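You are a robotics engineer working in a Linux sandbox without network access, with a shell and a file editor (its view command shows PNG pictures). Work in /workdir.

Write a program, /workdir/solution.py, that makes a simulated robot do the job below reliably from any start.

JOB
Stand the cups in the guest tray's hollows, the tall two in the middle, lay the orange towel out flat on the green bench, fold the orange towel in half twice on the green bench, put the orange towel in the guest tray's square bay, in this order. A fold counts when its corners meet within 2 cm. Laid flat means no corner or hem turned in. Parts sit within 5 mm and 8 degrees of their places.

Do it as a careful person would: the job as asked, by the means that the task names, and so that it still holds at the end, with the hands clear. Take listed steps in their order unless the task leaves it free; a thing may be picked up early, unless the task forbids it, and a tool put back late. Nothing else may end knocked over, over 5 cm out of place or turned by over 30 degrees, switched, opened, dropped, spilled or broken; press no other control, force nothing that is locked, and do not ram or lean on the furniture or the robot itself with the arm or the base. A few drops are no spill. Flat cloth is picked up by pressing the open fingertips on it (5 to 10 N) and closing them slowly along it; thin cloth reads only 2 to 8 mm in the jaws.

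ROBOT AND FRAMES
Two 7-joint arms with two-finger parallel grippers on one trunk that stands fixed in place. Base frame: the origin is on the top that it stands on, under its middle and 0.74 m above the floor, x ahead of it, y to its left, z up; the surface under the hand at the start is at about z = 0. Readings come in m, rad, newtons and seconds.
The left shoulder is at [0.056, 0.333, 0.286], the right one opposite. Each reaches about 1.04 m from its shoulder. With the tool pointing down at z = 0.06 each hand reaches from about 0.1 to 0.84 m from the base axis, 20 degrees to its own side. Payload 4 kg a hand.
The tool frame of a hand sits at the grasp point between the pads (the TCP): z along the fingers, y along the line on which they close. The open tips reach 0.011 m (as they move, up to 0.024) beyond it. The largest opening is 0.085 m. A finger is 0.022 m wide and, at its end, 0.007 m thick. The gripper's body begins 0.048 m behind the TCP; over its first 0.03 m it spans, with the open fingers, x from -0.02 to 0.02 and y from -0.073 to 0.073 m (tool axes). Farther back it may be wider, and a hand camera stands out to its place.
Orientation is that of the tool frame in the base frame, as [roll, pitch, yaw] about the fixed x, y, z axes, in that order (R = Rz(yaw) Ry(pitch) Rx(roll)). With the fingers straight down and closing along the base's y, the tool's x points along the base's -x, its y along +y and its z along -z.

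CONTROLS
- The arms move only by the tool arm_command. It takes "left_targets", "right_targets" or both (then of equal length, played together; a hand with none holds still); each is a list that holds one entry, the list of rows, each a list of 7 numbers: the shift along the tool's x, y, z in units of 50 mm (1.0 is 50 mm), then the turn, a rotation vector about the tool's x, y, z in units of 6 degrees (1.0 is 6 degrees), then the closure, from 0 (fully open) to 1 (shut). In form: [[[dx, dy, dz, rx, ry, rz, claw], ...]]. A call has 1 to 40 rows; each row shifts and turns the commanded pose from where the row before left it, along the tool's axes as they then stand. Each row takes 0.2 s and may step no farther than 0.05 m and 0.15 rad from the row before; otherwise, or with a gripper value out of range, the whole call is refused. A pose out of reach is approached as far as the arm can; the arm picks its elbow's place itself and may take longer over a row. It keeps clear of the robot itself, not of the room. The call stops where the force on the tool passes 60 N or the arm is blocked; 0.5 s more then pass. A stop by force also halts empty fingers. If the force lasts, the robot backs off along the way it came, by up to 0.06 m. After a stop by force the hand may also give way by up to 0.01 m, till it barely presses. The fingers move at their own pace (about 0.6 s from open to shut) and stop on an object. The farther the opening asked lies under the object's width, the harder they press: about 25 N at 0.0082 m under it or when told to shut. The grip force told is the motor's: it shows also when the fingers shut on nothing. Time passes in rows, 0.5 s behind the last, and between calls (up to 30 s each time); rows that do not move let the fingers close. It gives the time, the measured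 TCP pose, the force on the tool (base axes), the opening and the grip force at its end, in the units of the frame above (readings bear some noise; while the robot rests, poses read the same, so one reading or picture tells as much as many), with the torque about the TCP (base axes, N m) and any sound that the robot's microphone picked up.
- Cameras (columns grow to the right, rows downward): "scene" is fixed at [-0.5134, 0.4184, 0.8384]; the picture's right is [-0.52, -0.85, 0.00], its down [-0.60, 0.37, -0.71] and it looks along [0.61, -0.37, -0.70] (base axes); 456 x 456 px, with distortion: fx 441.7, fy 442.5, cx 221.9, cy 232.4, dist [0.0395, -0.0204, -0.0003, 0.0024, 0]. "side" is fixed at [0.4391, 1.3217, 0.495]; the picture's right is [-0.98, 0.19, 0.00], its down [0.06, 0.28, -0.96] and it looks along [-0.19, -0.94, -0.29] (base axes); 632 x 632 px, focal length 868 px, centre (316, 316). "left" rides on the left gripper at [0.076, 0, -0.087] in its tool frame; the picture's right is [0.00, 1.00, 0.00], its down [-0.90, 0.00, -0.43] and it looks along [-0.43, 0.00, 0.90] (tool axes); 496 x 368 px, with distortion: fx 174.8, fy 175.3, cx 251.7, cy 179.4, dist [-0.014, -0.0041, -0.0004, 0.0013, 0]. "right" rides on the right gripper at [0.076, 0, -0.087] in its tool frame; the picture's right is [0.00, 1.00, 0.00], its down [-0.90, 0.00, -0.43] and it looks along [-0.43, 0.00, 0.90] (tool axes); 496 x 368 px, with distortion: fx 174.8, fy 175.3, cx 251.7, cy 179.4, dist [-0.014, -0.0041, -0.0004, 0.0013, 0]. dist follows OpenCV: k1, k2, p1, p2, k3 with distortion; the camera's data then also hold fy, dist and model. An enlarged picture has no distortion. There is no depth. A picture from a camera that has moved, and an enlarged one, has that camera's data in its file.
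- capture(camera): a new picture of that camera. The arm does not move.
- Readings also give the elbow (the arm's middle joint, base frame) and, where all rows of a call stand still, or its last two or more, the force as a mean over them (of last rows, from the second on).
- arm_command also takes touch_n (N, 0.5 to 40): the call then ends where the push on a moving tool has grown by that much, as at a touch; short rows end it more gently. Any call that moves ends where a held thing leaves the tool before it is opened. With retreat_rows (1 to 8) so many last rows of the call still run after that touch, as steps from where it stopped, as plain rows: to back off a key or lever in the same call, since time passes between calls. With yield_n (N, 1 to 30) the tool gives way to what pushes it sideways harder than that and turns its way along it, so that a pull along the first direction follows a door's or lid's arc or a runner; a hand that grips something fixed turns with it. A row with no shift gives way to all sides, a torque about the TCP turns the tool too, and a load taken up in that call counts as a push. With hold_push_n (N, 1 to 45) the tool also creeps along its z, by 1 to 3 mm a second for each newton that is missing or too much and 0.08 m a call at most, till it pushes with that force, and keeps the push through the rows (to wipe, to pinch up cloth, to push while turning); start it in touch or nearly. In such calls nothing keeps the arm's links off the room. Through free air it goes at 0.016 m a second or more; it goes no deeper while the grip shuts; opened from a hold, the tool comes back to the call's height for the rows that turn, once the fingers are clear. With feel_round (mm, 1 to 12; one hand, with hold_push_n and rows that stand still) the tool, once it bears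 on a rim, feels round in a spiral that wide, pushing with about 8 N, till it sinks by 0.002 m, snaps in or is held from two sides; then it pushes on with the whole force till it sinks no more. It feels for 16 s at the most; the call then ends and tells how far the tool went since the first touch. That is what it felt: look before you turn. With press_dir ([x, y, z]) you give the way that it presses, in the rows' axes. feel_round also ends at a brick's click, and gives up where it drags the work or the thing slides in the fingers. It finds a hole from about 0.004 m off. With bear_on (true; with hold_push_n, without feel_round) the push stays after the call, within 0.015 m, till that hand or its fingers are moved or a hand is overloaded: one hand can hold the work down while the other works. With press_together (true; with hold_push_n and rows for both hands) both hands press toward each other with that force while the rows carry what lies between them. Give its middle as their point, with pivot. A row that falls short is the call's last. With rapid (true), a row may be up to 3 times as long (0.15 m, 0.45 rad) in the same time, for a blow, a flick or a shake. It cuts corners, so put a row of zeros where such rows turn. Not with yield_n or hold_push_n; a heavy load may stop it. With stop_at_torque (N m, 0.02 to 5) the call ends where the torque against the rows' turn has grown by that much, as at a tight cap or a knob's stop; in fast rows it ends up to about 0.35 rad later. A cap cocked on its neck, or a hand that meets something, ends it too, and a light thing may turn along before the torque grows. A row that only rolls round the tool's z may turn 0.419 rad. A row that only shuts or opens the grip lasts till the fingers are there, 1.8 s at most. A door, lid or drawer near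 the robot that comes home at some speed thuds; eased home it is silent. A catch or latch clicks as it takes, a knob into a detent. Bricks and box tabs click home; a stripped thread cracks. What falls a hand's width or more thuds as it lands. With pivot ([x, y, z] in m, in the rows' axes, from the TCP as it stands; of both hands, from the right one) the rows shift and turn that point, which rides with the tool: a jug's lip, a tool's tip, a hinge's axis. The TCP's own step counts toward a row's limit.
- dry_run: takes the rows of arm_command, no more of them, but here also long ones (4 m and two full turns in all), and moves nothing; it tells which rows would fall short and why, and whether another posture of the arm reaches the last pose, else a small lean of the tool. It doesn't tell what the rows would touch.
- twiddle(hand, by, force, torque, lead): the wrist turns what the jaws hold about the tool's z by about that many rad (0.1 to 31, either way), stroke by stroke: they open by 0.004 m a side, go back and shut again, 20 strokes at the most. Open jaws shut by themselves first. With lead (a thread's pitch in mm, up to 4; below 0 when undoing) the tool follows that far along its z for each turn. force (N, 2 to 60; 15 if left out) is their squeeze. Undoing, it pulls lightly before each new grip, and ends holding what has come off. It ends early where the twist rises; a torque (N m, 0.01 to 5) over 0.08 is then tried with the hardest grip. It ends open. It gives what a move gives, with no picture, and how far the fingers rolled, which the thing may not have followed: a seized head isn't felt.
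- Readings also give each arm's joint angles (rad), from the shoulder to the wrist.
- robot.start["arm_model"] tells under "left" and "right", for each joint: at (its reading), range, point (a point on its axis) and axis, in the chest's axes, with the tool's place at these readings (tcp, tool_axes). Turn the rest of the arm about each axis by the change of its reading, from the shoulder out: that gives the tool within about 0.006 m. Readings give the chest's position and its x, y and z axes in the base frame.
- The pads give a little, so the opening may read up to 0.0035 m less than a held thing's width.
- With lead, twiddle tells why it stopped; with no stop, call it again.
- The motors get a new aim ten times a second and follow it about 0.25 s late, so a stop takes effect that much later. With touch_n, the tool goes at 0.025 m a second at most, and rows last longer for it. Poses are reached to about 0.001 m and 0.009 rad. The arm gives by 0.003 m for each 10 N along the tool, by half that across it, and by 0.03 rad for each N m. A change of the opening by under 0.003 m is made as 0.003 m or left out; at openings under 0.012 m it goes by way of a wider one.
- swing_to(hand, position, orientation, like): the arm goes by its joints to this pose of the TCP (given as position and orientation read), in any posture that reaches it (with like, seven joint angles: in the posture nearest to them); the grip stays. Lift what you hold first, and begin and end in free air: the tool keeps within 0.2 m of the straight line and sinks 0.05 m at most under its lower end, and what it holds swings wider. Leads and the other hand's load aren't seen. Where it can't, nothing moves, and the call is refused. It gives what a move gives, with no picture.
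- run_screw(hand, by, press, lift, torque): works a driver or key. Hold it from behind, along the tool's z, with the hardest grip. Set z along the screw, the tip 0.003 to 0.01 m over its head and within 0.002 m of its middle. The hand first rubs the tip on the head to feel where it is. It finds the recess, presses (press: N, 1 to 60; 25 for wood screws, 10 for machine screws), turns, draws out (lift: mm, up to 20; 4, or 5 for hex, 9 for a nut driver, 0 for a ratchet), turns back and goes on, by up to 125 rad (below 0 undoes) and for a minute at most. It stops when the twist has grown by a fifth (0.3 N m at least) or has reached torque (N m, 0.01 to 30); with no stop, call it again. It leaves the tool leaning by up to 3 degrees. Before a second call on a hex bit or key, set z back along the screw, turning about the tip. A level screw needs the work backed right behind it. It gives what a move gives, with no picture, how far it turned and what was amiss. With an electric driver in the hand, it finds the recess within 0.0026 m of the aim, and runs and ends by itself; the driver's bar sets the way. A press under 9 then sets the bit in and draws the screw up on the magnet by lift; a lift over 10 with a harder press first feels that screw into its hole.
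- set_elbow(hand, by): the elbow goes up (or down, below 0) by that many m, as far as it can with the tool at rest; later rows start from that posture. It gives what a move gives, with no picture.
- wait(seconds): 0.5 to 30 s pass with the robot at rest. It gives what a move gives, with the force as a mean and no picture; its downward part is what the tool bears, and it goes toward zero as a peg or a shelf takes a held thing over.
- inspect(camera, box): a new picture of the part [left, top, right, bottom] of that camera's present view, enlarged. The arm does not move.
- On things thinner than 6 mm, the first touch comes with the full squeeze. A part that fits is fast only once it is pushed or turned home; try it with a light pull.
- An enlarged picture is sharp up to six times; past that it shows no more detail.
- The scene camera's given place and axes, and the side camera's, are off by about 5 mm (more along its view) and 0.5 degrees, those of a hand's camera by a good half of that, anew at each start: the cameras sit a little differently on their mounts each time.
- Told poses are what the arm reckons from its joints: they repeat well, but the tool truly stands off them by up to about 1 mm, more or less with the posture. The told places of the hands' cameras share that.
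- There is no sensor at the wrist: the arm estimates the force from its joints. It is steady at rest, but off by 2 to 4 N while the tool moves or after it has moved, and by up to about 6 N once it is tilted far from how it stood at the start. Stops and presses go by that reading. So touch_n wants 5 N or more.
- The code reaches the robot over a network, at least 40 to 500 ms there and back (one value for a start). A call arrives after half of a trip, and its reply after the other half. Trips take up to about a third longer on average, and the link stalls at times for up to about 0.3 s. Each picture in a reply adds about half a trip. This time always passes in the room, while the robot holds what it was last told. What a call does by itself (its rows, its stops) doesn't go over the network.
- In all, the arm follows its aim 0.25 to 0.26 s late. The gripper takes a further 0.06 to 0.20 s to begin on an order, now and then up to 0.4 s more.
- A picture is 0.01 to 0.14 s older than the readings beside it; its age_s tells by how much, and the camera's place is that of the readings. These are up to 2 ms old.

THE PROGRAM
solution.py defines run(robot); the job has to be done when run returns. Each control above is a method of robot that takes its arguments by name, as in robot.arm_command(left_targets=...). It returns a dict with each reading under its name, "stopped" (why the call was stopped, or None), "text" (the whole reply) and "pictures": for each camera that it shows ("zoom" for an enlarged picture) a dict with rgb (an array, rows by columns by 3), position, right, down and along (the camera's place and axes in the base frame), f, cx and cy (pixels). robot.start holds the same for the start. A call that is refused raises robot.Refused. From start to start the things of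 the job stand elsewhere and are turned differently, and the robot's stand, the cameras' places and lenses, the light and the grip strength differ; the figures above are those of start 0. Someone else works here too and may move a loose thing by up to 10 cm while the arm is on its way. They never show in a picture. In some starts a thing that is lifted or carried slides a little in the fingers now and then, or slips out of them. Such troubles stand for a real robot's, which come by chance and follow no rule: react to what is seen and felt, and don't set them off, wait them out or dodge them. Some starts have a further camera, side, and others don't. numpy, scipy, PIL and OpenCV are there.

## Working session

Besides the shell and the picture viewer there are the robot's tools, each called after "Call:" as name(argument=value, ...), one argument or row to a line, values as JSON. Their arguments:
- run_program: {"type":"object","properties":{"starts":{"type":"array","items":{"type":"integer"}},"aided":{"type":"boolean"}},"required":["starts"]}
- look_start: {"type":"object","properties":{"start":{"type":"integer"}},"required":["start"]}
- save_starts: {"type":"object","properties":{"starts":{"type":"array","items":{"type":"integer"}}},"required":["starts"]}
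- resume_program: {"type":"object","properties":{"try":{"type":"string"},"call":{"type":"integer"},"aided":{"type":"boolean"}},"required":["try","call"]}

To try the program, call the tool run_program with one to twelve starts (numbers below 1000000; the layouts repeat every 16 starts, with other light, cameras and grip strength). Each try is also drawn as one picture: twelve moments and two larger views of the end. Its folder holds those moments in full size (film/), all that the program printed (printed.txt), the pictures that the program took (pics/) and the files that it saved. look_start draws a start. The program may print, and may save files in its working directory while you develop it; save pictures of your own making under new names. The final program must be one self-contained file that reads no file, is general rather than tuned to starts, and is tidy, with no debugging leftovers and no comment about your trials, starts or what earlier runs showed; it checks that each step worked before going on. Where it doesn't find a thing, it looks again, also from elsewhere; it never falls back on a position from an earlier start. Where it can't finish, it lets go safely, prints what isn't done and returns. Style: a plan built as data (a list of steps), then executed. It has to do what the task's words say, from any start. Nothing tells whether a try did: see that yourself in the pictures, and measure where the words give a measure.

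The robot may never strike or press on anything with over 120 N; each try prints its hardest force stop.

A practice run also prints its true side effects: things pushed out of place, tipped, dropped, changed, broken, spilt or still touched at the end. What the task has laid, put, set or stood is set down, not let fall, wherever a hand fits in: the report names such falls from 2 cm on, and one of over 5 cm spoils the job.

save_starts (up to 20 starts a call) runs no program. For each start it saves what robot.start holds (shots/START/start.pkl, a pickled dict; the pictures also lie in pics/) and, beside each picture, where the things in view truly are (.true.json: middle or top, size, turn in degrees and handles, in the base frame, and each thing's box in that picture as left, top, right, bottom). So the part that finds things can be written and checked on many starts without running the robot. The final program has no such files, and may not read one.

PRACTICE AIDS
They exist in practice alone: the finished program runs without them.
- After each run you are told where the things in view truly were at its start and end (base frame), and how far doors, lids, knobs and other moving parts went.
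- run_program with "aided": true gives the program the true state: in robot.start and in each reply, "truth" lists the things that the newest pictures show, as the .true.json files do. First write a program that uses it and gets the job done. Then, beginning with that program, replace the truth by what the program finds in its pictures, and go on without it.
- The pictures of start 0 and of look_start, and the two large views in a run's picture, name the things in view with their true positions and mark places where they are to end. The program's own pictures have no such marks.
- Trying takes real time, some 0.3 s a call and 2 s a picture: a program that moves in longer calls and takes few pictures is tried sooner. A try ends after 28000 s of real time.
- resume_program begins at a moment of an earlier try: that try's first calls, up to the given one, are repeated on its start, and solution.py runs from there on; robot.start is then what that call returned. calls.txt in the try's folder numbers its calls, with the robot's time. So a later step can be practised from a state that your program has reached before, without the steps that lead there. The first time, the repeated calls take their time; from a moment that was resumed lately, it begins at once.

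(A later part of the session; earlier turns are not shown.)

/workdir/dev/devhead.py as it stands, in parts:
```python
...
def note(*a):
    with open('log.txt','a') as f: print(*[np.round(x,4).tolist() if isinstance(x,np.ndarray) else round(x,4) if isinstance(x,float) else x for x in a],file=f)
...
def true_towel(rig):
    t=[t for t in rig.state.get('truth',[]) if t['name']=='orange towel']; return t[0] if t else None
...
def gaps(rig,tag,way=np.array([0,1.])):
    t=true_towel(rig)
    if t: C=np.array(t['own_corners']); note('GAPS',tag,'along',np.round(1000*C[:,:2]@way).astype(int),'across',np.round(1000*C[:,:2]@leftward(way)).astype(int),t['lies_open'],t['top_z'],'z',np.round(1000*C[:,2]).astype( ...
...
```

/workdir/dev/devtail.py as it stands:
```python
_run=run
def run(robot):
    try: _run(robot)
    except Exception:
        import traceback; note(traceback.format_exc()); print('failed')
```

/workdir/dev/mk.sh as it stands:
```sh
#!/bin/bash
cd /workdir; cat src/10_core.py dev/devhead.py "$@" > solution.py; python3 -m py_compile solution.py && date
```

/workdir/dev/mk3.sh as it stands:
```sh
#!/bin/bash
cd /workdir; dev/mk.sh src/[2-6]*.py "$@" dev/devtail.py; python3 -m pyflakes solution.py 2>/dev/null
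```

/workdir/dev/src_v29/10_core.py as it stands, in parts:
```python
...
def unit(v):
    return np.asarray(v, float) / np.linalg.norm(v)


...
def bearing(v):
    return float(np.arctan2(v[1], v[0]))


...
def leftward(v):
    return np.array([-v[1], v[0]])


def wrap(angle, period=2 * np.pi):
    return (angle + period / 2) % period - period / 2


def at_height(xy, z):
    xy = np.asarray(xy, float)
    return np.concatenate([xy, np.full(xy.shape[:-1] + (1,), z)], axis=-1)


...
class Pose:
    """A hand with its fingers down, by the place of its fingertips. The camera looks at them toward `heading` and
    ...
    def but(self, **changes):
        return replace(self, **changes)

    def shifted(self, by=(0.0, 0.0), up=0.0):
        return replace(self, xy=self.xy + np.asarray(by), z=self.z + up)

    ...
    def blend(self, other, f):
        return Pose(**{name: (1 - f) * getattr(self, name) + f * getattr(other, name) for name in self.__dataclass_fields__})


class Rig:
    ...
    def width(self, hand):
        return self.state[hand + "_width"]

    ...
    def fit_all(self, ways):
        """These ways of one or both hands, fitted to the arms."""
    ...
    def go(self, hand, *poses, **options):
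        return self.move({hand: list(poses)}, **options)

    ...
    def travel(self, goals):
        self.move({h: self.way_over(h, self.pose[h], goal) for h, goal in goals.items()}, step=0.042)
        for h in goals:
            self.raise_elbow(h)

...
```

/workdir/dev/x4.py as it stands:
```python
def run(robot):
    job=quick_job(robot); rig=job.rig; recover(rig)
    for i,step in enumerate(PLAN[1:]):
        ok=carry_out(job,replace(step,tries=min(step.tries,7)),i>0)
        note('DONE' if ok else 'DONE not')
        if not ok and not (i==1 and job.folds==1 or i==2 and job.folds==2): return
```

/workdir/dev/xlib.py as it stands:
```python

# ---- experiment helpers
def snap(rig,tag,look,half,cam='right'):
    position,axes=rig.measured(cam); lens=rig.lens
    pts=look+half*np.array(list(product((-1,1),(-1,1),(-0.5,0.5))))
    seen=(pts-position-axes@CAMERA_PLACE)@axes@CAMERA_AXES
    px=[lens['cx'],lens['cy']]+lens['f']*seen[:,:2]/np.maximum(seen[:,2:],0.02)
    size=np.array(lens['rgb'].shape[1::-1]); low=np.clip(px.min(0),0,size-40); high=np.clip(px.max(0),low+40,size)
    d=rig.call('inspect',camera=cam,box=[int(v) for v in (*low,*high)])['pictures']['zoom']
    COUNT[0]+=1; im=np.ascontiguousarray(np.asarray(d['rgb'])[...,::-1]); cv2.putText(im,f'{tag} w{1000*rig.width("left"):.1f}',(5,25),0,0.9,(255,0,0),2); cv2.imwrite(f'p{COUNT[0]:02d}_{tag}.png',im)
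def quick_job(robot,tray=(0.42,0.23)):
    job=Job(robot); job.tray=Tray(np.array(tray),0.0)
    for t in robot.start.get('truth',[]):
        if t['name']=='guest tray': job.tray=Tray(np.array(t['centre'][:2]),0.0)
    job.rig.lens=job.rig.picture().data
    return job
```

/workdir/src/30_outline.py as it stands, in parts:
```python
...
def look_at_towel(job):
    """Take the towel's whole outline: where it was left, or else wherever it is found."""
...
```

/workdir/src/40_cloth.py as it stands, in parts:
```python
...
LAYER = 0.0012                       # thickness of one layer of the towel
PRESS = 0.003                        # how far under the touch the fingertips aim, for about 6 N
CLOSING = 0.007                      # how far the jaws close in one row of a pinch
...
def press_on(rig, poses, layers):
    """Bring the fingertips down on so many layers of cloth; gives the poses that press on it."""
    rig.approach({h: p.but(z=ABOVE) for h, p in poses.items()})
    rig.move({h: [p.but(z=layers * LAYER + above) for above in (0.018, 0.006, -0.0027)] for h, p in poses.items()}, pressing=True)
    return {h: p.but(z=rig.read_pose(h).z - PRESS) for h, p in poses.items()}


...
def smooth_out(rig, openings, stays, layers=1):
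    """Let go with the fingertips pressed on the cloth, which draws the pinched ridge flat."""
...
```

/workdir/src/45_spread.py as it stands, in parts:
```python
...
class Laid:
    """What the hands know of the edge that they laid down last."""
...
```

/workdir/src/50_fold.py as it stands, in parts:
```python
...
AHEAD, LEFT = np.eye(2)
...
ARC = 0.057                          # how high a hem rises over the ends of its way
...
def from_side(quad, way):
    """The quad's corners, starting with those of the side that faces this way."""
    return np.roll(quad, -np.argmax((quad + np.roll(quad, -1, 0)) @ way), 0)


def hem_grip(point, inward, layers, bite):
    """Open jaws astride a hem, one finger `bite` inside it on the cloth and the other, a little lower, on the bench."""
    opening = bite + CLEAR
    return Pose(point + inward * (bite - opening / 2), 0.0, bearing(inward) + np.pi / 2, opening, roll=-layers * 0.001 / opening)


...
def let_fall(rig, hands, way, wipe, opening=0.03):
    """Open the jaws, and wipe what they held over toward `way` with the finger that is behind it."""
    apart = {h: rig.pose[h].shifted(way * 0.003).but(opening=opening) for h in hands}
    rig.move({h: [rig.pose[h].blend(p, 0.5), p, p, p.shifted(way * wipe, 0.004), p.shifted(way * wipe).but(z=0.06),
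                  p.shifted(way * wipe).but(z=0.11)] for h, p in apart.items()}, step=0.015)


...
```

```bash
cd /workdir; for r in 017 018 015; do echo "=== $r"; for d in $(ls -d runs/${r}_start* | sort -V); do python3 - $d <<'E'
import sys,re,ast,numpy as np
L=open(sys.argv[1]+'/log.txt').read().split('\n'); C=lambda l:np.array(ast.literal_eval(re.search(r'\[\[.*\]\]',l)[0]))*1e3
try:
    i1=next(i for i,l in enumerate(L) if l.startswith('TOWEL fold1')); F1=C(L[i1])
    ip=next(i for i in range(i1,len(L)) if L[i].startswith('TOWEL pinched')); P=C(L[ip]); H=next(l for l in L[i1:] if l.startswith('HELD'))
    i2=next(i for i,l in enumerate(L) if l.startswith('TOWEL fold2')); F2=C(L[i2]); V=next(l for l in L if l.startswith('VAR'))
except StopIteration: sys.exit()
o=np.lexsort((F1[:,2],F1[:,1]<F1[:,1].mean()))
print(sys.argv[1].split('start')[1],V[4:],H[5:],'| drawn y',np.round((P-F1)[o,1]).astype(int),'x',np.round((P-F1)[o,0]).astype(int),'| end y',np.round(F2[o,1]-F2[:,1].mean()).astype(int),'x',np.round(F2[o,0]-F2[:,0].mean()).astype(int),'z',F2[o,2].astype(int))
E
done; done
```

```text
=== 017
0 0 0.055 0.035 0.03 [0.009] | drawn y [-27 -28  16  22] x [-2 -1 -1 -1] | end y [ -4  16 -30  18] x [ 12 -12  21 -20] z [1 1 5 1]
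1 1 0.075 0.035 0.03 [0.0033] | drawn y [-31 -31  22  29] x [-2 -2  5  6] | end y [  0  10 -10  -1] x [ 6 -7  3 -3] z [1 1 1 4]
2 2 0.055 0.0 0.03 [0.008] | drawn y [-21 -25  12  17] x [1 0 2 2] | end y [ 16  30 -48   3] x [ 28 -38  22 -13] z [1 1 7 1]
3 3 0.075 0.0 0.03 [0.0032] | drawn y [-31 -32  35  38] x [0 1 8 8] | end y [ 2 10 -5 -6] x [  2 -13   9   3] z [ 7  1 10 12]
4 4 0.055 0.035 0.04 [0.0036] | drawn y [-26 -28  11  17] x [2 2 2 1] | end y [ 12  22 -20 -14] x [ -6 -18  16   8] z [7 1 1 5]
5 5 0.075 0.035 0.04 [0.0036] | drawn y [-31 -29  36  43] x [-2 -2  3  7] | end y [ 7 -1 -7  2] x [-12   5   7   1] z [1 4 9 8]
6 6 0.055 0.0 0.04 [0.0036] | drawn y [-26 -24  18  14] x [ 1  1 13 10] | end y [ 3  3  2 -9] x [-19  17  -1   3] z [ 1  5 15 13]
7 7 0.075 0.0 0.04 [0.0092] | drawn y [-34 -30  27  29] x [3 5 4 4] | end y [ 24  14 -48  10] x [-24  28  28 -30] z [1 1 1 1]
8 8 0.055 0.035 0.05 [0.0035] | drawn y [-31 -33  42  42] x [ -4  -4 -15 -12] | end y [-2 10 -3 -6] x [13 -7 -6 -1] z [1 1 2 3]
9 9 0.075 0.035 0.05 [0.0033] | drawn y [-28 -30  45  45] x [ 0 -1  3  2] | end y [-4  4  2 -1] x [ 6 -8 -4  4] z [2 1 9 5]
10 10 0.055 0.0 0.05 [0.0105] | drawn y [-29 -29  26  25] x [0 0 1 1] | end y [  8  12 -10 -12] x [-2 -8  4  6] z [2 1 2 1]
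11 11 0.075 0.0 0.05 [0.0032] | drawn y [-30 -26  19  25] x [ 0 -5  7  5] | end y [  4  27 -21 -10] x [-15  26  -1  -9] z [1 6 9 4]
=== 018
1 1 0.05 0 0 [0.0059, 0.0019] | drawn y [-23 -32  18  20] x [ 10  10  -6 -10] | end y [-11  27 -12  -3] x [ 11  13  -7 -17] z [ 1  1  7 22]
2 2 0.07 0 0 [0.0052, 0.0041] | drawn y [-34 -40  37  38] x [7 6 4 1] | end y [-4 17 -8 -6] x [ 5 12 -8 -8] z [ 1  1  5 18]
5 5 0.07 1 0 [0.0032, 0.0036] | drawn y [-27 -32  34  34] x [-1  0  2  3] | end y [  0  15 -15  -1] x [  2 -13  14  -3] z [4 1 2 5]
6 6 0.036 0 0.004 [0.0065, 0.002] | drawn y [-13 -12  22  23] x [ -9 -12   9   7] | end y [-19   4   6   8] x [ -8 -22  12  16] z [1 1 6 9]
7 7 0.05 0 0.004 [0.01, 0.0088] | drawn y [-15 -21  18  22] x [-1 -1  0 -2] | end y [ 19  28 -38  -8] x [-18  17 -25  25] z [1 1 1 1]
8 8 0.07 0 0.004 [0.0039, 0.0039] | drawn y [-30 -48  31  35] x [-3  5 -3 -3] | end y [  8  14 -16  -6] x [-17  13  -2   6] z [1 1 1 4]
9 9 0.036 1 0.004 [0.004, 0.0023] | drawn y [-13 -18   9  17] x [10  6  7 -4] | end y [ 10   8 -17  -1] x [ 17 -19  13 -10] z [ 1  1 12  6]
10 10 0.05 1 0.004 [0.004, 0.0107] | drawn y [-18 -19  23  23] x [1 3 8 8] | end y [ 2  1 -9  7] x [ 16 -10  12 -18] z [ 3  2  2 11]
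11 11 0.07 1 0.004 [0.0048, 0.0044] | drawn y [-24 -32  30  30] x [ 2 -4  6  6] | end y [  3   9 -15   2] x [-2 -2  8 -2] z [6 4 6 8]
=== 015
1 1 0.06 0 0.014 0.085 0 [0.0041, 0.01] | drawn y [ 4  8  7 11] x [ 23 -26  24 -28] | end y [  1  11 -14   1] x [-7 -1 -8 15] z [ 1 12  3 24]
4 4 0.045 0 0.012 0.065 0 [0.0032, 0.004] | drawn y [ 4 -2  3 -2] x [ 21 -18  27 -22] | end y [  9   5 -14   0] x [ -2  12 -20  11] z [ 4  1  5 10]
5 5 0.06 0 0.014 0.065 0 [0.0036, 0.0044] | drawn y [10  2  2 15] x [ 24 -35 -36  25] | end y [ 21   0 -16  -4] x [-12  -2  16  -2] z [1 1 1 4]
8 8 0.045 0 0.012 0.085 1 [0.0039, 0.0101] | drawn y [6 9 0 2] x [ 24  24 -19 -20] | end y [ 24 -21  14 -17] x [-17  -8   2  22] z [1 3 1 7]
9 9 0.06 0 0.014 0.085 1 [0.004, 0.0092] | drawn y [ 2  7 16 13] x [ 27  27 -24 -25] | end y [ 11 -23  20  -8] x [-10 -15   2  22] z [ 1  2  1 17]
11 11 0.06 0.6 0.014 0.085 1 [0.0044, 0.0081] | drawn y [ 5 11  6  8] x [ 23 -20  26 -26] | end y [  4   8 -12   1] x [ -6  10 -12   8] z [ 2  4  3 24]
```

```bash
cd /workdir; cat dev/callno.py; for k in 0 1 2 3 4 5 6 7 8 10 11; do python3 - $k <<'E'
import sys,re
k=sys.argv[1]; L=open(f'/workdir/runs/030_start{k}/log.txt').read().split('\n')
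i=next(i for i,l in enumerate(L) if l.startswith('TOWEL fold1')); t=[l for l in L[:i] if l.startswith('  t')][-1].split()[1]
C=open(f'/workdir/runs/030_start{k}/calls.txt').read().split('\n')
print(k,t,[c[:60] for c in C if t in c][:1], L[i+1][:90])
E
done; sed -n 30,36p runs/030_start1/calls.txt | cut -c1-120
```

```text
import sys,glob
run,tag=sys.argv[1:3]
for d in sorted(glob.glob(f'/workdir/runs/{run}_start*'),key=lambda d:int(d.split('start')[1])):
    t=None; out=[]; calls=[l.split() for l in open(d+'/calls.txt') if l[0].isdigit()]
    for l in open(d+'/log.txt'):
        if l.startswith('  t'): t=float(l.split()[1])
        if l.startswith('TOWEL '+tag+' '): out.append(next((f'{c[0]}({c[1]}s)' for c in calls if float(c[1])>t and c[3]=='inspect'),None))
    print(d.split('/')[-1],out)
0 193.3 ['60 193.3 s arm_command'] GAPS 1 along [60, -212, -220, 58] across [-377, -373, -377, -379] 0.5 0.014 z [6, 2, 1, 4]
1 133.1 ['39 133.1 s arm_command'] GAPS 1 along [61, -211, -216, 58] across [-371, -370, -378, -382] 0.5 0.016 z [2, 7, 1, 1]
2 128.8 ['39 128.8 s arm_command'] GAPS 1 along [59, -216, -218, 54] across [-481, -480, -485, -487] 0.5 0.014 z [1, 3, 11, 3
3 126.6 ['40 126.6 s arm_command'] GAPS 1 along [58, -216, -218, 56] across [-371, -372, -380, -380] 0.51 0.015 z [2, 1, 1, 1
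4 107.8 ['39 107.8 s arm_command'] GAPS 1 along [60, -218, -213, 58] across [-482, -481, -487, -483] 0.51 0.014 z [1, 1, 14, 
5 182.1 ['58 182.1 s arm_command'] GAPS 1 along [60, -212, -219, 55] across [-371, -371, -379, -379] 0.51 0.015 z [2, 2, 1, 1
6 184.6 ['64 184.6 s arm_command'] GAPS 1 along [54, -219, -229, 48] across [-350, -357, -369, -360] 0.51 0.017 z [3, 7, 1, 1
7 148.7 ['48 148.7 s arm_command'] GAPS 1 along [63, -209, -218, 60] across [-372, -372, -386, -379] 0.51 0.015 z [5, 4, 1, 1
8 156.6 ['50 156.6 s arm_command'] GAPS 1 along [62, -216, -215, 56] across [-485, -484, -489, -480] 0.51 0.012 z [1, 1, 2, 3
10 139.7 ['47 139.7 s arm_command'] GAPS 1 along [56, -218, -221, 50] across [-485, -484, -483, -487] 0.52 0.014 z [1, 1, 13, 
11 122.7 ['39 122.7 s arm_command'] GAPS 1 along [110, -165, -169, 103] across [-371, -373, -383, -380] 0.5 0.015 z [3, 3, 1, 
30 98.2 s inspect
31 102.6 s arm_command
32 105.8 s arm_command
33 107.7 s arm_command
34 116.3 s arm_command
35 118.5 s arm_command
36 122.1 s arm_command
```

```bash
cd /workdir; cat > dev/x5.py <<'E'
def own(rig,tag,z=None,half=0.05,hand='left'):
    p=rig.pose[hand]; snap(rig,tag,at_height(p.xy,p.z+0.005 if z is None else z),half,hand)
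def after_fold1(robot):
    job=quick_job(robot); job.folds=1; job.towel_left=(job.work,0.18); look_at_towel(job)
    C=np.array(true_towel(job.rig)['own_corners']); job.laid=Laid(job.work,np.sign(job.towel.centre[0]-C[:,0].mean()),False); return job
def light_hem(rig,grip,inward,layers,shut_to,depth,roll,snaps=()):
    start=press_on(rig,{'left':grip},layers)['left'].shifted(up=PRESS-depth)
    shut=start.shifted(inward*start.opening/2).but(opening=0.0,roll=roll*start.roll); at=lambda o:start.blend(shut,1-o/start.opening)
    last=start.opening; first=True
    for o in (*snaps,shut_to):
        n=max(1,round((last-o)/CLOSING)); rig.go('left',*[at(x) for x in np.linspace(last,o,n+1)[0 if first else 1:]],at(o),pressing=True); last=o; first=False
        if snaps: own(rig,f'c{o*1e3:.0f}',0.01,0.035)
        note('W',o,rig.width('left'),rig.state['left_gripper_force'])
    return at(shut_to)
def iron(rig,point,way,opening,layers,z=None):
    shut=rig.fit_all({'left':[Pose(point,0.0,bearing(way)+np.pi/2,0.0)]})['left'][0]
    rig.travel({'left':shut.but(z=0.05)}); rig.go('left',shut.but(z=0.02),shut.but(z=layers*LAYER+0.002)); smooth_out(rig,{'left':opening},{'left':-way},layers)
def page(job,bite=0.036,shut_to=0.006,depth=PRESS,roll=3.5,aside=0.014,short=0.01,snaps=(),zend=0.016,stroke=True):
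    rig=job.rig; a,b,c,d=from_side(job.towel.quad,LEFT); inward,outward=leftward(unit(b-a)),leftward(unit(c-d)); aside*=job.laid.onward
    grip=hem_grip((a+b)/2+aside*unit(b-a),inward,2,bite); start=grip.shifted(inward*(grip.opening-shut_to)/2).but(z=0.02,opening=shut_to)
    end=Pose((c+d)/2+aside*unit(c-d)-outward*(bite+short),zend,grip.heading+wrap(bearing(outward)-bearing(inward)),shut_to)
    arc=[start.blend(end,(1-np.cos(t))/2).shifted(up=ARC*np.sin(t)) for t in np.linspace(0,np.pi,17)]
    st=[end.shifted(outward*run).but(z=z,opening=0.0) for run,z in ((-0.035,0.08),(-0.035,0.03),(-0.035,0.012),(bite+0.004,0.009),(bite+0.004,0.08))]
    way=rig.fit_all({'left':[grip]+arc+st})['left']
    p=light_hem(rig,way[0],inward,2,shut_to,depth,roll,snaps); rig.go('left',p.shifted(up=depth),p.shifted(up=depth+0.004),*way[1:7],step=0.02); gaps(rig,'up'); own(rig,'up')
    rig.go('left',*way[7:18],step=0.02); gaps(rig,'laid'); own(rig,'laid',half=0.07)
    let_fall(rig,['left'],0*outward,0.0); gaps(rig,'free'); own(rig,'free',0.01,0.08)
    if stroke: rig.go('left',*way[-5:],step=0.015); gaps(rig,'stroked'); own(rig,'stroked',0.01,0.08)
    job.folds=2; job.towel_left=(a+b+3*c+3*d)/8,0.14
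E
cat > dev/v.sh <<'E'
#!/bin/bash
# v.sh LIB "python body of run(robot)"
cd /workdir; { echo; echo "def run(robot):"; echo "$2" | sed 's/^/    /'; } > tmp/body.py; dev/mk3.sh dev/xlib.py $1 tmp/body.py >/dev/null
E
chmod +x dev/v.sh
cat > dev/rs.py <<'E'
"""rs.py N W runs...: summary and snaps of resumed runs"""
import sys,glob,re,ast,numpy as np
from PIL import Image,ImageDraw
n,w=int(sys.argv[1]),int(sys.argv[2]); h=w*3//4; ds=[d for r in sys.argv[3:] for d in sorted(glob.glob(f'/workdir/runs/{r}*'),key=lambda d:int(d.split('start')[1]))]
rows=[]
for d in ds:
    out=[d.split('/')[-1]]
    for l in open(d+'/log.txt'):
        m=re.match(r'GAPS (\S+) along (\[.*?\]) across (\[.*?\]) (\S+) (\S+) z (\[.*?\])',l)
        if m:
            C=np.array([ast.literal_eval(m[2]),ast.literal_eval(m[3]),ast.literal_eval(m[6])]).T; D=np.linalg.norm(C[:,None]-C,axis=-1)
            out.append(f"{m[1]}={np.sort(D,axis=1)[:,1].max() if D.max()>150 else D.max():.0f}(z{float(m[5])*1e3:.0f})")
            if m[1] in('2','bay'): o=np.argsort(C[:,2]); out.append(' '.join(','.join(str(v) for v in (C[i]-C[o[0]])*[1,-1,1]) for i in o[1:]).join('[]'))
        if l.startswith('W '): v=l.split(); out.append(f'w{1e3*float(v[2]):.1f}g{float(v[3]):.0f}')
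        if l.startswith(('TROUBLE','VAR','BAY')) or 'Error' in l: out.append(l.strip())
        if l.startswith('HELD'): out.append('H'+'/'.join(str(round(1e3*x,1)) for x in ast.literal_eval(l[5:])))
    print(*out)
    fs=sorted(glob.glob(d+'/p??_*.png')); rows+=[fs[i:i+n] for i in range(0,len(fs),n)]
if n:
  W=Image.new('RGB',(n*w,h*max(len(rows),1)))
  for r,fs in enumerate(rows):
    for i,f in enumerate(fs):
        im=Image.open(f).convert('RGB'); im=im.rotate(180) if '_s-' not in f else im; im.thumbnail((w,h),Image.LANCZOS); ImageDraw.Draw(im).text((2,2),f.split('/')[-2]+' '+f.split('/')[-1][:-4],fill=(0,0,255)); W.paste(im,(w*i,h*r))
  W.save('/workdir/tmp/m.png')
E
dev/v.sh dev/x5.py "job=after_fold1(robot); page(job,snaps=(0.028,0.018,0.012,0.009)); look_at_towel(job)"
```

```text
(no output)
```

Call:
resume_program(
  try="030_start1",
  call=39,
  aided=true,
)

```text
start 1: the program ran to its end; ended at 170 s after 25 calls; force stops 0; side effects: none; picture: runs/031_start1/film.png
truly, at the start (base frame, m): low tasting cup middle [0.133, 0.248, 0.014], turned -149.0 degrees; tall aroma cup middle [0.181, -0.034, 0.025], turned 55.0 degrees; tall aroma cup middle [0.242, 0.065, 0.025], turned -85.0 degrees; low tasting cup middle [0.092, 0.129, 0.014], turned 173.0 degrees; orange towel middle [0.336, -0.192, 0.019], its own corners [[0.345, -0.106, 0.002], [0.309, -0.172, 0.001], [0.254, -0.239, 0.002], [0.456, -0.179, 0.016]], 23% lying open; green bench top [0.345, -0.195, 0.0], turned -90.0 degrees; guest tray's square bay top [0.452, 0.23, 0.006], turned -90.0 degrees; guest tray middle [0.42, 0.23, 0.009], turned -90.0 degrees; red tape gun middle [0.254, 0.552, 0.029], turned 5.0 degrees
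truly, at the end (base frame, m): low tasting cup middle [0.133, 0.248, 0.014], turned -149.0 degrees; tall aroma cup middle [0.181, -0.034, 0.025], turned 55.0 degrees; tall aroma cup middle [0.241, 0.067, 0.025], turned -84.0 degrees; low tasting cup middle [0.092, 0.129, 0.014], turned 173.0 degrees; orange towel middle [0.428, -0.138, 0.006], its own corners [[0.375, -0.225, 0.006], [0.365, -0.211, 0.004], [0.373, -0.216, 0.001], [0.329, -0.062, 0.005]], 34% lying open; green bench top [0.345, -0.195, 0.0], turned -90.0 degrees; guest tray's square bay top [0.452, 0.23, 0.006], turned -90.0 degrees; folded teal t-shirt middle [0.33, -0.61, 0.031], turned -89.0 degrees; folded teal t-shirt middle [0.34, -0.606, 0.01], turned -91.0 degrees; teal t-shirt middle [0.629, -0.624, 0.032], its own corners (two of the hem, then the upper outer ends) [[0.611, -0.685, 0.007], [0.605, -0.625, 0.006], [0.609, -0.542, 0.006], [0.662, -0.693, 0.006]], the middle of its top edge [0.649, -0.57, 0.011], 22% lying open; bamboo basket middle [0.62, -0.63, 0.03], turned -90.0 degrees
```

```bash
cd /workdir; python3 dev/rs.py 5 380 031
```

```text
031_start1 1=11(z16) w28.9g3 w18.5g2 w10.0g2 w10.0g2 w5.6g4 up=96(z87) laid=172(z35) free=213(z31) stroked=153(z26) 2=153(z26) [5,-8,3 154,-44,4 -9,2,5]
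```

View /workdir/tmp/m.png

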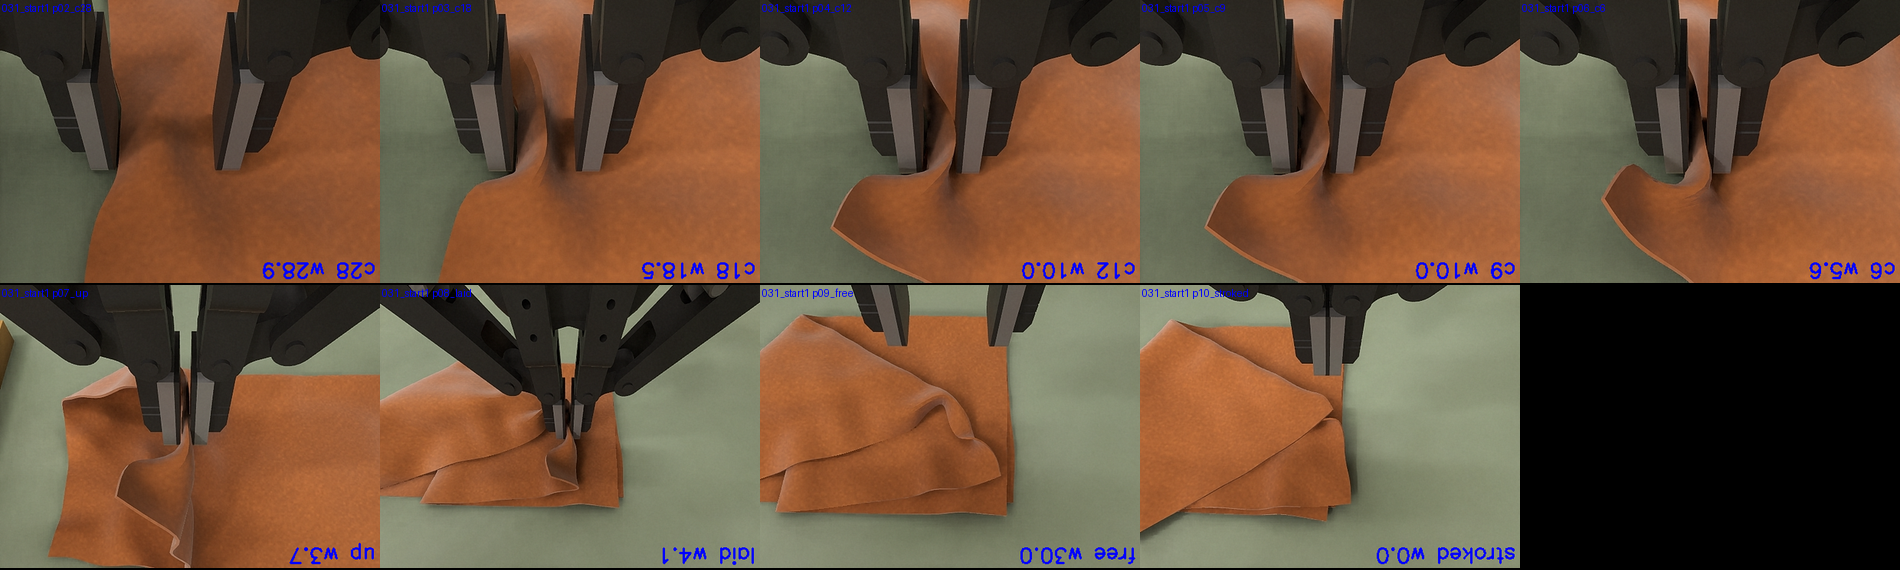

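```bash
cd /workdir; python3 - <<'E'
s=open('dev/x5.py').read()
s=s.replace("def page(job,bite=0.036,","def page(job,over=None,bite=0.036,").replace("grip=hem_grip((a+b)/2+aside*unit(b-a),inward,2,bite);","grip=hem_grip((a+b)/2+aside*unit(b-a),inward,2,bite)\n    if over is not None: grip=Pose((a+b)/2+aside*unit(b-a)+inward*(bite+over)/2,0.0,grip.heading,bite-over)\n   ")
open('dev/x5.py','w').write(s)
E
dev/v.sh dev/x5.py "job=after_fold1(robot); page(job,over=0.01,bite=0.055,shut_to=0.0,snaps=(0.033,0.022,0.013)); look_at_towel(job)"
```

```text
(no output)
```

Call:
resume_program(
  try="030_start1",
  call=39,
  aided=true,
)

```text
start 1: the program ran to its end; ended at 168 s after 23 calls; force stops 0; side effects: none; picture: runs/032_start1/film.png
truly, at the start (base frame, m): low tasting cup middle [0.133, 0.248, 0.014], turned -149.0 degrees; tall aroma cup middle [0.181, -0.034, 0.025], turned 55.0 degrees; tall aroma cup middle [0.242, 0.065, 0.025], turned -85.0 degrees; low tasting cup middle [0.092, 0.129, 0.014], turned 173.0 degrees; orange towel middle [0.336, -0.192, 0.019], its own corners [[0.345, -0.106, 0.002], [0.309, -0.172, 0.001], [0.254, -0.239, 0.002], [0.456, -0.179, 0.016]], 23% lying open; green bench top [0.345, -0.195, 0.0], turned -90.0 degrees; guest tray's square bay top [0.452, 0.23, 0.006], turned -90.0 degrees; guest tray middle [0.42, 0.23, 0.009], turned -90.0 degrees; red tape gun middle [0.254, 0.552, 0.029], turned 5.0 degrees
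truly, at the end (base frame, m): low tasting cup middle [0.133, 0.248, 0.014], turned -149.0 degrees; tall aroma cup middle [0.181, -0.034, 0.025], turned 55.0 degrees; tall aroma cup middle [0.241, 0.067, 0.025], turned -84.0 degrees; low tasting cup middle [0.092, 0.129, 0.014], turned 173.0 degrees; orange towel middle [0.432, -0.177, 0.007], its own corners [[0.377, -0.228, 0.025], [0.364, -0.257, 0.007], [0.372, -0.263, 0.001], [0.362, -0.054, 0.001]], 34% lying open; green bench top [0.345, -0.195, 0.0], turned -90.0 degrees; guest tray's square bay top [0.452, 0.23, 0.006], turned -90.0 degrees; folded teal t-shirt middle [0.33, -0.61, 0.031], turned -89.0 degrees; folded teal t-shirt middle [0.34, -0.606, 0.01], turned -91.0 degrees; teal t-shirt middle [0.629, -0.624, 0.032], its own corners (two of the hem, then the upper outer ends) [[0.611, -0.685, 0.007], [0.605, -0.625, 0.006], [0.609, -0.542, 0.006], [0.662, -0.693, 0.006]], the middle of its top edge [0.649, -0.57, 0.011], 22% lying open; bamboo basket middle [0.62, -0.63, 0.03], turned -90.0 degrees
```

```bash
cd /workdir; dev/v.sh dev/x5.py "job=after_fold1(robot); page(job,over=0.01,bite=0.078,shut_to=0.0,snaps=(0.045,0.028,0.013)); look_at_towel(job)"
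```

```text
(no output)
```

Call:
resume_program(
  try="030_start1",
  call=39,
  aided=true,
)

```text
start 1: the program ran to its end; ended at 170 s after 23 calls; force stops 0; side effects: none; picture: runs/033_start1/film.png
truly, at the start (base frame, m): low tasting cup middle [0.133, 0.248, 0.014], turned -149.0 degrees; tall aroma cup middle [0.181, -0.034, 0.025], turned 55.0 degrees; tall aroma cup middle [0.242, 0.065, 0.025], turned -85.0 degrees; low tasting cup middle [0.092, 0.129, 0.014], turned 173.0 degrees; orange towel middle [0.336, -0.192, 0.019], its own corners [[0.345, -0.106, 0.002], [0.309, -0.172, 0.001], [0.254, -0.239, 0.002], [0.456, -0.179, 0.016]], 23% lying open; green bench top [0.345, -0.195, 0.0], turned -90.0 degrees; guest tray's square bay top [0.452, 0.23, 0.006], turned -90.0 degrees; guest tray middle [0.42, 0.23, 0.009], turned -90.0 degrees; red tape gun middle [0.254, 0.552, 0.029], turned 5.0 degrees
truly, at the end (base frame, m): low tasting cup middle [0.133, 0.248, 0.014], turned -149.0 degrees; tall aroma cup middle [0.181, -0.034, 0.025], turned 55.0 degrees; tall aroma cup middle [0.241, 0.067, 0.025], turned -84.0 degrees; low tasting cup middle [0.092, 0.129, 0.014], turned 173.0 degrees; orange towel middle [0.437, -0.146, 0.007], its own corners [[0.378, -0.175, 0.032], [0.369, -0.211, 0.008], [0.377, -0.216, 0.001], [0.389, -0.151, 0.025]], 26% lying open; green bench top [0.345, -0.195, 0.0], turned -90.0 degrees; guest tray's square bay top [0.452, 0.23, 0.006], turned -90.0 degrees; folded teal t-shirt middle [0.33, -0.61, 0.031], turned -89.0 degrees; folded teal t-shirt middle [0.34, -0.606, 0.01], turned -91.0 degrees; teal t-shirt middle [0.629, -0.624, 0.032], its own corners (two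 of the hem, then the upper outer ends) [[0.611, -0.685, 0.007], [0.605, -0.625, 0.006], [0.609, -0.542, 0.006], [0.662, -0.693, 0.006]], the middle of its top edge [0.649, -0.57, 0.011], 22% lying open; bamboo basket middle [0.62, -0.63, 0.03], turned -90.0 degrees
```

```bash
cd /workdir; python3 dev/rs.py 4 400 032 033
```

```text
032_start1 1=11(z16) w30.7g1 w20.4g0 w11.8g4 w9.6g24 up=60(z82) laid=169(z34) free=208(z33) stroked=176(z32) 2=176(z32) [-209,10,0 -203,2,6 -174,15,24]
033_start1 1=11(z16) w42.9g2 w24.1g1 w13.3g3 w4.4g4 up=13(z101) laid=102(z49) free=93(z35) stroked=70(z57) 2=70(z57) [5,-8,7 65,12,24 41,1,31]
```

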